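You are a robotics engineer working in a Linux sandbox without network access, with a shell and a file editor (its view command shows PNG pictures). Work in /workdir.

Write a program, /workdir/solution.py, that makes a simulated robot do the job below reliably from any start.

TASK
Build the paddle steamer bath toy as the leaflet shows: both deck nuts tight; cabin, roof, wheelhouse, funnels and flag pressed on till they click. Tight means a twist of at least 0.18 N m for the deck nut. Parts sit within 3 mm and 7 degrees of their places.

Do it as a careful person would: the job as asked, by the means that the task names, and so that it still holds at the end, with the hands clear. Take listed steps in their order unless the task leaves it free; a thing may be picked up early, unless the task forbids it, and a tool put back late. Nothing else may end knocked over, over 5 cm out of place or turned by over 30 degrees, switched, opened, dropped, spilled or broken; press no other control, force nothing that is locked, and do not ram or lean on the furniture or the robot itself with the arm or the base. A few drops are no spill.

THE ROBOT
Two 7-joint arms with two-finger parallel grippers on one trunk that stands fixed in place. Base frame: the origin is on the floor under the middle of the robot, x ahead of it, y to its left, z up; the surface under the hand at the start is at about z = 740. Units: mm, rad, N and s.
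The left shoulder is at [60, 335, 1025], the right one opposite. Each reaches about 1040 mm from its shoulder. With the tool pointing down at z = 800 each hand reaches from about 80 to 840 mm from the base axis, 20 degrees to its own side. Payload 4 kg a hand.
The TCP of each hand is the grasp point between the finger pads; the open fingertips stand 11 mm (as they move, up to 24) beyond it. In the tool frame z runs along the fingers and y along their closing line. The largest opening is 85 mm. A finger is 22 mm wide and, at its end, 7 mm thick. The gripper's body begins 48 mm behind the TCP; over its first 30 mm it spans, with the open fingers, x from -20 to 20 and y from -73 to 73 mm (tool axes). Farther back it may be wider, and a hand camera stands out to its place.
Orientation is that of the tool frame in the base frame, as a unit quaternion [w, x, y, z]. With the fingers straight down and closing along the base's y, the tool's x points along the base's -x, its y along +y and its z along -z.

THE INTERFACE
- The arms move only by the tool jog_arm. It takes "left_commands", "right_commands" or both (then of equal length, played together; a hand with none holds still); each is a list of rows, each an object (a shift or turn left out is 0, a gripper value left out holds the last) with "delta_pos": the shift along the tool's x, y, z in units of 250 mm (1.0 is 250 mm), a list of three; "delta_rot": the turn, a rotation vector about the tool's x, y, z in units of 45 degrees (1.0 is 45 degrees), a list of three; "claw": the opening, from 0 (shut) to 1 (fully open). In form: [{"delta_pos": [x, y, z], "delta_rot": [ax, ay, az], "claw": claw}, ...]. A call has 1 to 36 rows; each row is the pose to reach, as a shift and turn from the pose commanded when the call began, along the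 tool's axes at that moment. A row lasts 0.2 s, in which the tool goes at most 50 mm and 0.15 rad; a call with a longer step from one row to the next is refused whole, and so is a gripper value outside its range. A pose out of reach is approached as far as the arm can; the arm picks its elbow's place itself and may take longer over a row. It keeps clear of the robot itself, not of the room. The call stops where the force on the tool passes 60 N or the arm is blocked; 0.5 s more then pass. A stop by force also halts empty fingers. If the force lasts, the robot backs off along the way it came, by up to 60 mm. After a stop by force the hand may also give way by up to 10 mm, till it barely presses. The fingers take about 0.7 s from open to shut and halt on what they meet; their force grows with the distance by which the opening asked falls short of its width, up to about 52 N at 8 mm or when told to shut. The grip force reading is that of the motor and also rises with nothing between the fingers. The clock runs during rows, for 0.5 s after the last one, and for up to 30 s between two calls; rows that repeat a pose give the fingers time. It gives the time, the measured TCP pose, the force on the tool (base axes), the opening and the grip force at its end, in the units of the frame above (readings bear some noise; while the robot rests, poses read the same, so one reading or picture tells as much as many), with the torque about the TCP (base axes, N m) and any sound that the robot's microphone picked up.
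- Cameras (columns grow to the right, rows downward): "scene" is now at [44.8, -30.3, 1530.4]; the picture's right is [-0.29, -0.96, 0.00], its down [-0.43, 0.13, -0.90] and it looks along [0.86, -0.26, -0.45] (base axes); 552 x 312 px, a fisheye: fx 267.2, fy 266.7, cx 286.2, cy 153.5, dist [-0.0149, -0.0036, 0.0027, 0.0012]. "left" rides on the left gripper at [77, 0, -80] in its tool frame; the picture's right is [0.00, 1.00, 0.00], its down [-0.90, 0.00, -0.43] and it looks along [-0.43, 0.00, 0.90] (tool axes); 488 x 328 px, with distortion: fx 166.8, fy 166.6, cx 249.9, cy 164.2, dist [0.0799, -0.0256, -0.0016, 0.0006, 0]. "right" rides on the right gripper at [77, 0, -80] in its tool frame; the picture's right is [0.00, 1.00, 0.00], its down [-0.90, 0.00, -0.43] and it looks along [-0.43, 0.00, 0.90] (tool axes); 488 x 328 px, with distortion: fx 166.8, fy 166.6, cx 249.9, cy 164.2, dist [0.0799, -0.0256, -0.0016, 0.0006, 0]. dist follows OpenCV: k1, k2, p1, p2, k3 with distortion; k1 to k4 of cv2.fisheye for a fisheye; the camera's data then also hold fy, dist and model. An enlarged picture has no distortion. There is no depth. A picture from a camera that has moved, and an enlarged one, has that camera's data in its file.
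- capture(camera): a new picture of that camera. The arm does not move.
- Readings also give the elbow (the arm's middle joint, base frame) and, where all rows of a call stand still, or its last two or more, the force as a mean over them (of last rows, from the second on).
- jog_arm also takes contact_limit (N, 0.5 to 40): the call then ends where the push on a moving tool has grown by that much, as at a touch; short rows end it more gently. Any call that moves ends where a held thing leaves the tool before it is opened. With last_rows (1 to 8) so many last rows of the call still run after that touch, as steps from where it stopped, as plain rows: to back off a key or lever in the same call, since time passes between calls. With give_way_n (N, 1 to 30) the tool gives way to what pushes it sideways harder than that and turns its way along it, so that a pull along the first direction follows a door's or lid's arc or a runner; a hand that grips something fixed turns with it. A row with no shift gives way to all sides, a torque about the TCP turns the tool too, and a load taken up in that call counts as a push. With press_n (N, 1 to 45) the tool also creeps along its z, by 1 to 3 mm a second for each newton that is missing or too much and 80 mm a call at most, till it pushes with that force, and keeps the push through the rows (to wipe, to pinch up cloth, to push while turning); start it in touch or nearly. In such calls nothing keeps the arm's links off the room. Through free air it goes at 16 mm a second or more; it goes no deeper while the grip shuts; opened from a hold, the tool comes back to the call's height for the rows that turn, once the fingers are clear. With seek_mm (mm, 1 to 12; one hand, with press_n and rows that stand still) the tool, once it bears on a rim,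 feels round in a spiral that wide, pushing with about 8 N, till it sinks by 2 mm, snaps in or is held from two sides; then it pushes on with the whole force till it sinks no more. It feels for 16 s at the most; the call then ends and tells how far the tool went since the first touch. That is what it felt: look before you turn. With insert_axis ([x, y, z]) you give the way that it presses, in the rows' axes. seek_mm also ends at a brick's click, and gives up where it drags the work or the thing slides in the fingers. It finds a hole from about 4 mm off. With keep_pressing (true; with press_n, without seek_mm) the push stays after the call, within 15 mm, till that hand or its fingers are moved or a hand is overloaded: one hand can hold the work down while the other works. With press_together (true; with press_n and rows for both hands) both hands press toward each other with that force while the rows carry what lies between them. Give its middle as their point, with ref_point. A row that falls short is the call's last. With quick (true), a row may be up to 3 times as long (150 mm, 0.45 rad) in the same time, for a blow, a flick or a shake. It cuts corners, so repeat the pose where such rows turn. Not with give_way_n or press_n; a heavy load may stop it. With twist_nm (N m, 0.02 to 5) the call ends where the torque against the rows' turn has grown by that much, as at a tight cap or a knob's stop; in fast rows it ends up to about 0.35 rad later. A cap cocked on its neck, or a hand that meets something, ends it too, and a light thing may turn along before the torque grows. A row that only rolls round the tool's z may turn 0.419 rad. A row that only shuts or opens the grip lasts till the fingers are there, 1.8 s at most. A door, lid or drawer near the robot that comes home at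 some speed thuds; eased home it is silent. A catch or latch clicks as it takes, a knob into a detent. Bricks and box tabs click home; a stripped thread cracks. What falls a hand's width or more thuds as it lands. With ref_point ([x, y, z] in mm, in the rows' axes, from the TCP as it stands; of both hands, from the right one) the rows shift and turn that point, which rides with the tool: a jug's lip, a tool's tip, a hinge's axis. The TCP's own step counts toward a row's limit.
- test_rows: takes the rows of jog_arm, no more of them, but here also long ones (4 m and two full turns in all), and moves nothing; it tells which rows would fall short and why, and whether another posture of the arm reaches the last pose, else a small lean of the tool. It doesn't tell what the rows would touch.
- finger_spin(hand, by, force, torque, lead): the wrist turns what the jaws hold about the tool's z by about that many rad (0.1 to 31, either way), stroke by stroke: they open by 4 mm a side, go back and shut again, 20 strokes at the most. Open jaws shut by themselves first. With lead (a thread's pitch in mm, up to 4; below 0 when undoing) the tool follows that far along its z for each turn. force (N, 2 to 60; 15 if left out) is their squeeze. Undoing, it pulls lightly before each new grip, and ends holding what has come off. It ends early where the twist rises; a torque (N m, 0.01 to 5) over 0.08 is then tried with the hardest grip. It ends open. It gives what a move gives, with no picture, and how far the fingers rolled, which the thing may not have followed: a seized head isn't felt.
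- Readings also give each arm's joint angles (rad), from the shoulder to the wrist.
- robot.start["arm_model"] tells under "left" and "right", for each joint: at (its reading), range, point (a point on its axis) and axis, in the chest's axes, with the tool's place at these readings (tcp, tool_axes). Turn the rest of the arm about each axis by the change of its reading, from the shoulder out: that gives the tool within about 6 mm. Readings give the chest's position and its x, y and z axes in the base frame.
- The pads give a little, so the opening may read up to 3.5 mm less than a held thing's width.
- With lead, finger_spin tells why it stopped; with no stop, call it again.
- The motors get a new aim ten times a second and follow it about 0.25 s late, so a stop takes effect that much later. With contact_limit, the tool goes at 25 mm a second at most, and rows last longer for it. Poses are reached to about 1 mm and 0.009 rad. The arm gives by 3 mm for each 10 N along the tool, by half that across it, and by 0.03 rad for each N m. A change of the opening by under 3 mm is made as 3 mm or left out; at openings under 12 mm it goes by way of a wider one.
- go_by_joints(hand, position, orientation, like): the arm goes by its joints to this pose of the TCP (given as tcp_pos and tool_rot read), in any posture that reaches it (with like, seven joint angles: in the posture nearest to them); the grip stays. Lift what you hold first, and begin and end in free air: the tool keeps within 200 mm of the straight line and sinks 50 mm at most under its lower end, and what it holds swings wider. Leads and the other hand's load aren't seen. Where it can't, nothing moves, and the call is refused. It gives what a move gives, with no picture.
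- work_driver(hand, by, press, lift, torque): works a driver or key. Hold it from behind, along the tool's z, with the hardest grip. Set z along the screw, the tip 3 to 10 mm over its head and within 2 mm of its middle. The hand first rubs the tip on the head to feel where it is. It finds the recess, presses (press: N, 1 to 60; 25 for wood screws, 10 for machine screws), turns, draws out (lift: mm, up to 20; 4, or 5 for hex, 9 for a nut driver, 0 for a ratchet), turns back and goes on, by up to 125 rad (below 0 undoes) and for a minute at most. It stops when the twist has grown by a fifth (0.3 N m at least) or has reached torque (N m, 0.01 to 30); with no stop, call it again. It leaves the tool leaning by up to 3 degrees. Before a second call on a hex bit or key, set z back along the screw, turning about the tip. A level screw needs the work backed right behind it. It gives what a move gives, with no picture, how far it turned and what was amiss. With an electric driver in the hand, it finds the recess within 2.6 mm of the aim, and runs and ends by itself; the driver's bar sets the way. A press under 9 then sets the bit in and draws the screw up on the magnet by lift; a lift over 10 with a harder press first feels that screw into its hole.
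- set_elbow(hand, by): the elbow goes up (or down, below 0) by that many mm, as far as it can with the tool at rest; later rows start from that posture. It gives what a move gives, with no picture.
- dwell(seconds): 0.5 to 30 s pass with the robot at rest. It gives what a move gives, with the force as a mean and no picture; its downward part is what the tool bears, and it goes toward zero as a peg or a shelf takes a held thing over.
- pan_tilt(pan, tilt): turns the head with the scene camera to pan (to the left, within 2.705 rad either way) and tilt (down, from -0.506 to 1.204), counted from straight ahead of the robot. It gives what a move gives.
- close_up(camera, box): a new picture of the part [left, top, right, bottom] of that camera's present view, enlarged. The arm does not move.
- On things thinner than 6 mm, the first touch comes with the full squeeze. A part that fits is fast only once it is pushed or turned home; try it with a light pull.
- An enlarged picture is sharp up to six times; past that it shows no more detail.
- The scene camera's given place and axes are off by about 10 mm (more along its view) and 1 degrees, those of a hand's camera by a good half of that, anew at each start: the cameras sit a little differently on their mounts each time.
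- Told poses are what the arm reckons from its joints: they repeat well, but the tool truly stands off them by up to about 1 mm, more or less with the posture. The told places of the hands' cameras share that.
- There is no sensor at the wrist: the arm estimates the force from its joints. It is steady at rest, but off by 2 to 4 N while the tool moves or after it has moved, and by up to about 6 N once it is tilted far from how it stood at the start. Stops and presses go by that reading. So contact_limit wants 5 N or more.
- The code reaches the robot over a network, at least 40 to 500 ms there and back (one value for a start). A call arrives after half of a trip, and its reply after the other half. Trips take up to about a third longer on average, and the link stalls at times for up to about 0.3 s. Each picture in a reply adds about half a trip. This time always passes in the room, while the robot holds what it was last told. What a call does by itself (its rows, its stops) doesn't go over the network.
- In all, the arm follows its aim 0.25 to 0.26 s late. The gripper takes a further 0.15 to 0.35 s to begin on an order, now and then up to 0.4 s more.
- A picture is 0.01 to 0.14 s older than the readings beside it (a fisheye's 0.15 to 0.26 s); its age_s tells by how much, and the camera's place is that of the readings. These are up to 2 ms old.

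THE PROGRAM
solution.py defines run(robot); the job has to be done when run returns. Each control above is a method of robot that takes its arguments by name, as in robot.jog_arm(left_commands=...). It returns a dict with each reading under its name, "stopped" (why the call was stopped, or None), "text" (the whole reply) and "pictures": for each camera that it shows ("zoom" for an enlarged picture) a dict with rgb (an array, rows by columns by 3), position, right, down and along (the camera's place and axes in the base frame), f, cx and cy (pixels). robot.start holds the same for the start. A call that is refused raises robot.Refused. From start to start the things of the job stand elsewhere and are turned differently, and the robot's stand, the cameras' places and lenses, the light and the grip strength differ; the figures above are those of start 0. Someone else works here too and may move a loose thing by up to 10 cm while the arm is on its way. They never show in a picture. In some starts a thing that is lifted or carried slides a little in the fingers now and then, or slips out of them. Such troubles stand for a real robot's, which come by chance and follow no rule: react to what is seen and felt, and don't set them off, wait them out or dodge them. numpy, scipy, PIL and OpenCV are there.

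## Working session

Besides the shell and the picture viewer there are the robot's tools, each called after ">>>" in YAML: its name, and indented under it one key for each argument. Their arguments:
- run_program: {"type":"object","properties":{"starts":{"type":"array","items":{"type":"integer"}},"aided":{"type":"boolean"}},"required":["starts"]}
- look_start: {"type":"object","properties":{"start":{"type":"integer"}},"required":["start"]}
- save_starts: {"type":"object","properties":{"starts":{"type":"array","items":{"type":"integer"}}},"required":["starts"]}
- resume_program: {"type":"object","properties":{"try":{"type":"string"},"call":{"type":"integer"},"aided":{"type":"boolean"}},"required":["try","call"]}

Start 0 reads:
time: 0.0
left_tcp_pos: [436.4, 146.8, 1078.5]
left_tool_rot: [0.001, 0.0, 1.0, 0.0]
left_wrist_force: [-0.1, 0.0, 0.1]
left_ft_torque: [0.01, -0.01, -0.01]
left_opening: 85.2
left_gripper_force: 0.0
left_joint angles: [0.005, 0.318, -0.625, 1.436, 0.187, 1.445, 2.512]
left_elbow: [188.1, 336.0, 1426.0]
right_tcp_pos: [539.1, -379.2, 1035.0]
right_tool_rot: [0.001, -0.001, 1.0, 0.0]
right_wrist_force: [-0.1, 0.1, 0.0]
right_ft_torque: [-0.01, -0.02, 0.0]
right_opening: 85.2
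right_gripper_force: 0.1
right_joint angles: [0.447, 0.525, 0.932, 1.375, -0.419, 1.445, -2.672]
right_elbow: [257.9, -244.1, 1386.0]
chest position: [0.1, -0.1, 1024.8]
chest axes: [[1.0, 0.0004, 0.0], [-0.0004, 1.0, 0.0], [0.0, 0.0, 1.0]]
head pan, tilt: [-0.293, 0.463]
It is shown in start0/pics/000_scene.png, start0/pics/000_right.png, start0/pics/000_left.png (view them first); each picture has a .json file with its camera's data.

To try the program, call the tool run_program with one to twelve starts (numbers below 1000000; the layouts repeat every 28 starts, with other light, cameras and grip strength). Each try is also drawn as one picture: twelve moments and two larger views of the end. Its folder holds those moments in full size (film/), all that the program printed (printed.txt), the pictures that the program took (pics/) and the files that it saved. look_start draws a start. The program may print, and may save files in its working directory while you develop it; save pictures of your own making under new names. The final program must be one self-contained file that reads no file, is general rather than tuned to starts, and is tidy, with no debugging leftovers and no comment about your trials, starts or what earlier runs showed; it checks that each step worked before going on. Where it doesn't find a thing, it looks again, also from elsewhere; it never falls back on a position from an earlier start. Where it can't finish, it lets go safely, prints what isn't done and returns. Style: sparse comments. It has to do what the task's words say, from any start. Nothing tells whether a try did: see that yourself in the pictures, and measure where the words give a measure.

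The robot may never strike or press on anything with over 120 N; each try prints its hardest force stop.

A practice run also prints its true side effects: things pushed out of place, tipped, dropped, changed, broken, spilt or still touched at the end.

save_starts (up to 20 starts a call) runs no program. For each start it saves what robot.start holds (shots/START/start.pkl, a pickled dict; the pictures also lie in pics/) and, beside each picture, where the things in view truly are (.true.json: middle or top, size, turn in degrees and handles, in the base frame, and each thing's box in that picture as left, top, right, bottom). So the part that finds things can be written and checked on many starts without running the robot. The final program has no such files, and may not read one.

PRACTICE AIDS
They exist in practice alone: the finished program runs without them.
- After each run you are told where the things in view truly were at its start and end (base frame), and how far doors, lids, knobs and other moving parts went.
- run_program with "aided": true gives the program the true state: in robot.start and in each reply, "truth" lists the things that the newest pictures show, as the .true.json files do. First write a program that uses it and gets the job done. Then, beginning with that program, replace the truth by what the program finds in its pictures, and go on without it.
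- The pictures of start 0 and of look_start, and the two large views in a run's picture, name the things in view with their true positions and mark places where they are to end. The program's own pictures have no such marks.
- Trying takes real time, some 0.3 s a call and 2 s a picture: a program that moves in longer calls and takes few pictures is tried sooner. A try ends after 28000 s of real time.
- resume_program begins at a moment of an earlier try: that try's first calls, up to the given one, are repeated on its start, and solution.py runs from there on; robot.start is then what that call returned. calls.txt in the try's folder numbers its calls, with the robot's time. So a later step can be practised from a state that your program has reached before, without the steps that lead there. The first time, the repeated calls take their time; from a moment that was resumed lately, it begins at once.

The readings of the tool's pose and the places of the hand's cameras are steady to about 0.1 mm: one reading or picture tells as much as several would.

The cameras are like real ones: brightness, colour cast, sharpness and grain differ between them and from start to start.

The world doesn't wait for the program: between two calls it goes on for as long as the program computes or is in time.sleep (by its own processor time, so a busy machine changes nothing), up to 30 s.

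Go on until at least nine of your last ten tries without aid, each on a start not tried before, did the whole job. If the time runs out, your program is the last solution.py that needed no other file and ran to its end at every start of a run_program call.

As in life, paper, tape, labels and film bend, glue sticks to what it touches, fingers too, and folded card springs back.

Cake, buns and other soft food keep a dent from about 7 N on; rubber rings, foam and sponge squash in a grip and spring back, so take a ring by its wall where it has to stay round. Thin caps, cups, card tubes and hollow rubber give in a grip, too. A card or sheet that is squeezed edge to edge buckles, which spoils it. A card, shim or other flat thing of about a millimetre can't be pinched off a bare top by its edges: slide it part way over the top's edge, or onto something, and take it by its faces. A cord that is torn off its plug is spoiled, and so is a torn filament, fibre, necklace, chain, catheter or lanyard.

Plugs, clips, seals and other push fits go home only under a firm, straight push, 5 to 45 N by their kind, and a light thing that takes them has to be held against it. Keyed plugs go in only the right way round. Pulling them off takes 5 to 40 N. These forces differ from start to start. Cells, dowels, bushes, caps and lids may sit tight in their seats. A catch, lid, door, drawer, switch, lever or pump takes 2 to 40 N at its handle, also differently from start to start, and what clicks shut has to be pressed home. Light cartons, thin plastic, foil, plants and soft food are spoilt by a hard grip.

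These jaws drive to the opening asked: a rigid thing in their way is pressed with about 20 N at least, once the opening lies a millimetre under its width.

```bash
cd /workdir; ls -laR . | head -50; cat start0/pics/*.json; nproc; python3 -c "import cv2, scipy, numpy; print(cv2.__version__, scipy.__version__, numpy.__version__)"
```

```text
.:
total 16
drwxr-xr-x  4 agent agent 4096 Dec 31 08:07 .
drwxr-xr-x 22 root  root  4096 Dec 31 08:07 ..
drwxr-xr-x  2 agent agent 4096 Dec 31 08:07 pics
drwxr-xr-x  3 agent agent 4096 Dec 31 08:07 start0

./pics:
total 8
drwxr-xr-x 2 agent agent 4096 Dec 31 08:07 .
drwxr-xr-x 4 agent agent 4096 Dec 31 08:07 ..

./start0:
total 12
drwxr-xr-x 3 agent agent 4096 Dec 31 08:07 .
drwxr-xr-x 4 agent agent 4096 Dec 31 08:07 ..
drwxr-xr-x 2 agent agent 4096 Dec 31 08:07 pics

./start0/pics:
total 776
drwxr-xr-x 2 agent agent   4096 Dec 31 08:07 .
drwxr-xr-x 3 agent agent   4096 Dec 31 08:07 ..
-rw-r--r-- 1 agent agent    273 Jan  1  1970 000_left.json
-rw-r--r-- 1 agent agent 253517 Jan  1  1970 000_left.png
-rw-r--r-- 1 agent agent    274 Jan  1  1970 000_right.json
-rw-r--r-- 1 agent agent 210793 Jan  1  1970 000_right.png
-rw-r--r-- 1 agent agent    272 Jan  1  1970 000_scene.json
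-rw-r--r-- 1 agent agent 305160 Jan  1  1970 000_scene.png
{"position": [359.1, 147.6, 1158.5], "right": [-0.0016, 1.0, -0.0001], "down": [0.9013, 0.0015, 0.4331], "along": [0.4331, 0.0005, -0.9013], "f": 166.8, "cx": 249.9, "cy": 164.2, "fy": 166.6, "dist": [0.0799, -0.0256, -0.0016, 0.0006, 0], "model": "radial", "age_s": 0.035}{"position": [461.5, -378.8, 1115.6], "right": [-0.0019, 1.0, -0.0003], "down": [0.9014, 0.0019, 0.4331], "along": [0.4331, 0.0005, -0.9014], "f": 166.8, "cx": 249.9, "cy": 164.2, "fy": 166.6, "dist": [0.0799, -0.0256, -0.0016, 0.0006, 0], "model": "radial", "age_s": 0.025}{"position": [44.8, -30.3, 1530.4], "right": [-0.2882, -0.9576, 0.0], "down": [-0.4269, 0.1285, -0.8951], "along": [0.8571, -0.258, -0.4458], "f": 267.2, "cx": 286.2, "cy": 153.5, "fy": 266.7, "dist": [-0.0149, -0.0036, 0.0027, 0.0012], "model": "fisheye", "age_s": 0.202}2
4.12.0 1.16.1 2.3.5
```

View /workdir/start0/pics/000_scene.png

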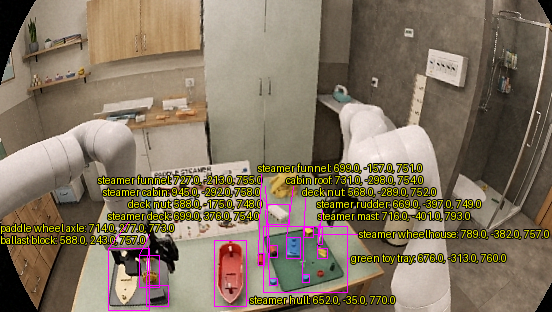

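View /workdir/start0/pics/000_right.png

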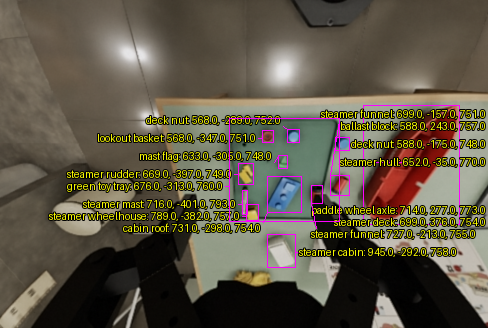

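View /workdir/start0/pics/000_left.png

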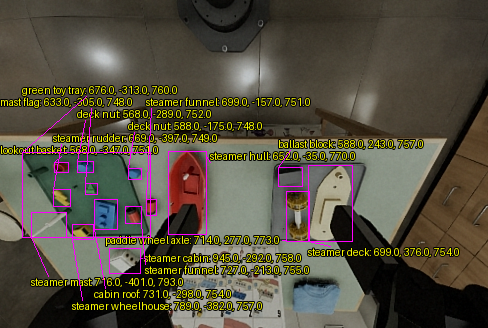

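>>> save_starts:
  starts: [0,1,2,3,4,5,6,7,8,9,10,11,12,13]

```text
shots/0: start.pkl, pics/000_scene.true.json, pics/000_right.true.json, pics/000_left.true.json
shots/1: start.pkl, pics/000_scene.true.json, pics/000_right.true.json, pics/000_left.true.json
shots/2: start.pkl, pics/000_scene.true.json, pics/000_right.true.json, pics/000_left.true.json
shots/3: start.pkl, pics/000_scene.true.json, pics/000_right.true.json, pics/000_left.true.json
shots/4: start.pkl, pics/000_scene.true.json, pics/000_right.true.json, pics/000_left.true.json
shots/5: start.pkl, pics/000_scene.true.json, pics/000_right.true.json, pics/000_left.true.json
shots/6: start.pkl, pics/000_scene.true.json, pics/000_right.true.json, pics/000_left.true.json
shots/7: start.pkl, pics/000_scene.true.json, pics/000_right.true.json, pics/000_left.true.json
shots/8: start.pkl, pics/000_scene.true.json, pics/000_right.true.json, pics/000_left.true.json
shots/9: start.pkl, pics/000_scene.true.json, pics/000_right.true.json, pics/000_left.true.json
shots/10: start.pkl, pics/000_scene.true.json, pics/000_right.true.json, pics/000_left.true.json
shots/11: start.pkl, pics/000_scene.true.json, pics/000_right.true.json, pics/000_left.true.json
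shots/12: start.pkl, pics/000_scene.true.json, pics/000_right.true.json, pics/000_left.true.json
shots/13: start.pkl, pics/000_scene.true.json, pics/000_right.true.json, pics/000_left.true.json
```

>>> look_start:
  start: 1

```text
time: 0.0
left_tcp_pos: [440.2, 133.7, 1088.3]
left_tool_rot: [0.001, 0.0, 1.0, 0.0]
left_wrist_force: [0.0, 0.0, 0.0]
left_ft_torque: [0.01, 0.02, -0.01]
left_opening: 85.1
left_gripper_force: 0.1
left_joint angles: [0.122, 0.318, -0.503, 1.382, 0.152, 1.478, 2.524]
left_elbow: [187.8, 320.0, 1425.0]
right_tcp_pos: [518.6, -262.0, 996.0]
right_tool_rot: [0.0, -0.001, 1.0, 0.001]
right_wrist_force: [-0.1, -0.1, 0.0]
right_ft_torque: [0.02, -0.01, 0.0]
right_opening: 85.1
right_gripper_force: 0.0
right_joint angles: [-0.517, 0.696, -1.204, 1.478, 0.651, 1.41, 2.433]
right_elbow: [286.0, -468.8, 1350.9]
chest position: [0.0, 0.1, 1024.9]
chest axes: [[1.0, 0.0004, 0.0], [-0.0004, 1.0, 0.0], [0.0, 0.0, 1.0]]
head pan, tilt: [0.0, 0.674]
pictures: runs/002_start1/pics/000_scene.png, runs/002_start1/pics/000_right.png, runs/002_start1/pics/000_left.png
```

```bash
cd /workdir; ls -R shots/0; cat shots/0/pics/000_scene.true.json; python3 -c "
import pickle
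d=pickle.load(open('shots/0/start.pkl','rb'))
for k,v in d.items():
    if k=='pictures':
        for c,p in v.items(): print(c,{a:(b if a!='rgb' else b.shape) for a,b in p.items()})
    else: print(k,v)
"
```

```text
shots/0:
pics
start.pkl

shots/0/pics:
000_left.json
000_left.png
000_left.true.json
000_right.json
000_right.png
000_right.true.json
000_scene.json
000_scene.png
000_scene.true.json
{"time_s": 0.0, "things": [{"name": "steamer hull", "centre": [652.0, -35.0, 770.0], "size": [296.0, 90.0, 60.0], "yaw": -9.0, "tilt": 0, "foot_top_z": [740.0, 800.0], "box": [214, 240, 246, 306]}, {"name": "ballast block", "centre": [588.0, 243.0, 757.0], "size": [60.0, 36.0, 26.0], "yaw": -79.0, "tilt": 0, "foot_top_z": [744.0, 770.0], "box": [146, 285, 168, 306]}, {"name": "paddle wheel axle", "centre": [714.0, 277.0, 773.0], "size": [58.0, 138.0, 57.0], "yaw": -80.0, "tilt": 0, "foot_top_z": [744.0, 801.0], "box": [139, 255, 159, 287]}, {"name": "steamer deck", "centre": [699.0, 376.0, 754.0], "size": [280.0, 90.0, 20.0], "yaw": 1.0, "tilt": 0, "foot_top_z": [744.0, 764.0], "box": [108, 248, 149, 310]}, {"name": "steamer mast", "centre": [716.0, -401.0, 793.0], "size": [12.0, 12.0, 98.0], "yaw": -90.0, "tilt": 0, "foot_top_z": [744.0, 842.0], "box": [318, 227, 322, 244]}, {"name": "lookout basket", "centre": [568.0, -347.0, 751.0], "size": [24.0, 23.0, 14.0], "yaw": -90.0, "tilt": 0, "foot_top_z": [744.0, 758.0]}, {"name": "steamer rudder", "centre": [669.0, -397.0, 749.0], "size": [37.0, 14.0, 50.0], "yaw": -59.0, "tilt": 90, "foot_top_z": [739.0, 759.0], "box": [317, 248, 327, 258]}, {"name": "deck nut", "centre": [588.0, -175.0, 748.0], "size": [27.0, 26.0, 17.0], "yaw": 135.0, "tilt": 0, "foot_top_z": [740.0, 757.0], "box": [269, 278, 277, 285]}, {"name": "deck nut", "centre":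 [568.0, -289.0, 752.0], "size": [27.0, 26.0, 17.0], "yaw": -90.0, "tilt": 0, "foot_top_z": [744.0, 761.0], "box": [302, 274, 309, 282]}, {"name": "steamer cabin", "centre": [945.0, -292.0, 758.0], "size": [100.0, 52.0, 36.0], "yaw": 25.0, "tilt": 0, "foot_top_z": [740.0, 776.0], "box": [267, 204, 289, 224]}, {"name": "cabin roof", "centre": [731.0, -298.0, 754.0], "size": [100.0, 52.0, 21.0], "yaw": -22.0, "tilt": 0, "foot_top_z": [744.0, 765.0], "box": [286, 237, 300, 258]}, {"name": "steamer wheelhouse", "centre": [789.0, -382.0, 757.0], "size": [28.0, 32.0, 26.0], "yaw": -76.0, "tilt": 0, "foot_top_z": [744.0, 770.0], "box": [303, 227, 313, 237]}, {"name": "steamer funnel", "centre": [727.0, -213.0, 755.0], "size": [24.0, 22.0, 44.0], "yaw": -87.0, "tilt": 90, "foot_top_z": [744.0, 766.0], "box": [269, 245, 277, 257]}, {"name": "steamer funnel", "centre": [699.0, -157.0, 751.0], "size": [24.0, 22.0, 44.0], "yaw": 75.0, "tilt": 90, "foot_top_z": [740.0, 762.0], "box": [258, 253, 264, 265]}, {"name": "mast flag", "centre": [633.0, -305.0, 748.0], "size": [32.0, 12.0, 22.0], "yaw": 173.0, "tilt": 90, "foot_top_z": [739.0, 757.0]}, {"name": "green toy tray", "centre": [676.0, -313.0, 760.0], "size": [240.0, 290.0, 40.0], "yaw": -90.0, "tilt": 0, "foot_top_z": [740.0, 780.0], "box": [263, 226, 347, 292]}]}stopped None
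text time: 0.0
left_tcp_pos: [436.4, 146.8, 1078.5]
left_tool_rot: [0.001, 0.0, 1.0, 0.0]
left_wrist_force: [-0.1, 0.0, 0.1]
left_ft_torque: [0.01, -0.01, -0.01]
left_opening: 85.2
left_gripper_force: 0.0
left_joint angles: [0.005, 0.318, -0.625, 1.436, 0.187, 1.445, 2.512]
left_elbow: [188.1, 336.0, 1426.0]
right_tcp_pos: [539.1, -379.2, 1035.0]
right_tool_rot: [0.001, -0.001, 1.0, 0.0]
right_wrist_force: [-0.1, 0.1, 0.0]
right_ft_torque: [-0.01, -0.02, 0.0]
right_opening: 85.2
right_gripper_force: 0.1
right_joint angles: [0.447, 0.525, 0.932, 1.375, -0.419, 1.445, -2.672]
right_elbow: [257.9, -244.1, 1386.0]
chest position: [0.1, -0.1, 1024.8]
chest axes: [[1.0, 0.0004, 0.0], [-0.0004, 1.0, 0.0], [0.0, 0.0, 1.0]]
head pan, tilt: [-0.293, 0.463]
time 0.0
left_tcp_pos [436.4, 146.8, 1078.5]
left_tool_rot [0.001, 0.0, 1.0, 0.0]
left_wrist_force [-0.1, 0.0, 0.1]
left_ft_torque [0.01, -0.01, -0.01]
left_opening 85.2
left_gripper_force 0.0
left_joint angles [0.005, 0.318, -0.625, 1.436, 0.187, 1.445, 2.512]
left_elbow [188.1, 336.0, 1426.0]
right_tcp_pos [539.1, -379.2, 1035.0]
right_tool_rot [0.001, -0.001, 1.0, 0.0]
right_wrist_force [-0.1, 0.1, 0.0]
right_ft_torque [-0.01, -0.02, 0.0]
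right_opening 85.2
right_gripper_force 0.1
right_joint angles [0.447, 0.525, 0.932, 1.375, -0.419, 1.445, -2.672]
right_elbow [257.9, -244.1, 1386.0]
chest position [0.1, -0.1, 1024.8]
chest axes [[1.0, 0.0004, 0.0], [-0.0004, 1.0, 0.0], [0.0, 0.0, 1.0]]
head pan, tilt [-0.293, 0.463]
scene {'position': array([  44.8,  -30.3, 1530.4]), 'right': array([-0.2882, -0.9576,  0.    ]), 'down': array([-0.4269,  0.1285, -0.8951]), 'along': array([ 0.8571, -0.258 , -0.4458]), 'f': 267.2, 'cx': 286.2, 'cy': 153.5, 'fy': 266.7, 'dist': array([-0.0149, -0.0036,  0.0027,  0.0012]), 'model': 'fisheye', 'age_s': 0.202, 'rgb': (312, 552, 3)}
right {'position': array([ 461.5, -378.8, 1115.6]), 'right': array([-1.9e-03,  1.0e+00, -3.0e-04]), 'down': array([0.9014, 0.0019, 0.4331]), 'along': array([ 4.331e-01,  5.000e-04, -9.014e-01]), 'f': 166.8, 'cx': 249.9, 'cy': 164.2, 'fy': 166.6, 'dist': array([ 0.0799, -0.0256, -0.0016,  0.0006,  0.    ]), 'model': 'radial', 'age_s': 0.025, 'rgb': (328, 488, 3)}
left {'position': array([ 359.1,  147.6, 1158.5]), 'right': array([-1.6e-03,  1.0e+00, -1.0e-04]), 'down': array([0.9013, 0.0015, 0.4331]), 'along': array([ 4.331e-01,  5.000e-04, -9.013e-01]), 'f': 166.8, 'cx': 249.9, 'cy': 164.2, 'fy': 166.6, 'dist': array([ 0.0799, -0.0256, -0.0016,  0.0006,  0.    ]), 'model': 'radial', 'age_s': 0.035, 'rgb': (328, 488, 3)}
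arm_model {'left': {'at': [0.00611, 0.3173, -0.62483, 1.4371, 0.18605, 1.44548, 2.51101], 'range': [[-3.05433, 3.05433], [-2.19911, 2.19911], [-3.05433, 3.05433], [0.03491, 2.53073], [-3.05433, 3.05433], [-2.04204, 2.04204], [-3.05433, 3.05433]], 'point': [[60.0, 330.0, -128.4], [60.0, 335.4, 0.0], [125.7, 341.4, 199.9], [187.8, 335.8, 400.9], [351.3, 208.8, 376.2], [436.1, 146.7, 363.1], [436.3, 146.6, 195.6]], 'axis': [[0.0, 0.0, -1.0], [0.0061, 1.0, 0.0], [0.312, -0.0019, 0.9501], [0.5607, 0.8076, -0.1825], [0.8017, -0.5847, -0.1241], [0.5893, 0.8079, 0.001], [0.0013, 0.0003, -1.0]], 'slides': [False, False, False, False, False, False, False], 'tcp': [436.4, 146.7, 53.6], 'tool_axes': [[-1.0, -0.0004, -0.0013], [-0.0004, 1.0, 0.0003], [0.0013, 0.0003, -1.0]]}, 'right': {'at': [0.44715, 0.52552, 0.93166, 1.37445, -0.41853, 1.44478, -2.6714], 'range': [[-3.05433, 3.05433], [-2.19911, 2.19911], [-3.05433, 3.05433], [0.03491, 2.53073], [-3.05433, 3.05433], [-2.04204, 2.04204], [-3.05433, 3.05433]], 'point': [[60.0, -330.0, -128.4], [62.3, -334.8, 0.0], [160.2, -295.0, 182.0], [257.7, -244.0, 361.4], [444.5, -332.1, 332.9], [538.4, -379.5, 319.7], [538.6, -379.3, 152.2]], 'axis': [[0.0, 0.0, 1.0], [-0.4325, 0.9017, 0.0], [-0.4523, -0.2169, -0.8651], [0.368, 0.8382, -0.4026], [-0.885, 0.4485, 0.1247], [0.4521, 0.892, 0.0008], [-0.0012, -0.0003, 1.0]], 'slides': [False, False, False, False, False, False, False], 'tcp': [538.8, -379.2, 10.2], 'tool_axes': [[-1.0, -0.0011, -0.0012], [-0.0011, 1.0, 0.0003], [0.0012, 0.0003, -1.0]]}}
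```

View /workdir/runs/002_start1/pics/000_scene.png

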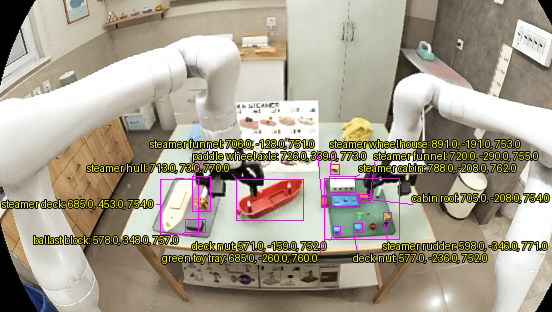

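>>> save_starts:
  starts: [14,15,16,17,18,19,20,21,22,23,24,25,26,27]

```text
shots/14: start.pkl, pics/000_scene.true.json, pics/000_right.true.json, pics/000_left.true.json
shots/15: start.pkl, pics/000_scene.true.json, pics/000_right.true.json, pics/000_left.true.json
shots/16: start.pkl, pics/000_scene.true.json, pics/000_right.true.json, pics/000_left.true.json
shots/17: start.pkl, pics/000_scene.true.json, pics/000_right.true.json, pics/000_left.true.json
shots/18: start.pkl, pics/000_scene.true.json, pics/000_right.true.json, pics/000_left.true.json
shots/19: start.pkl, pics/000_scene.true.json, pics/000_right.true.json, pics/000_left.true.json
shots/20: start.pkl, pics/000_scene.true.json, pics/000_right.true.json, pics/000_left.true.json
shots/21: start.pkl, pics/000_scene.true.json, pics/000_right.true.json, pics/000_left.true.json
shots/22: start.pkl, pics/000_scene.true.json, pics/000_right.true.json, pics/000_left.true.json
shots/23: start.pkl, pics/000_scene.true.json, pics/000_right.true.json, pics/000_left.true.json
shots/24: start.pkl, pics/000_scene.true.json, pics/000_right.true.json, pics/000_left.true.json
shots/25: start.pkl, pics/000_scene.true.json, pics/000_right.true.json, pics/000_left.true.json
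shots/26: start.pkl, pics/000_scene.true.json, pics/000_right.true.json, pics/000_left.true.json
shots/27: start.pkl, pics/000_scene.true.json, pics/000_right.true.json, pics/000_left.true.json
```

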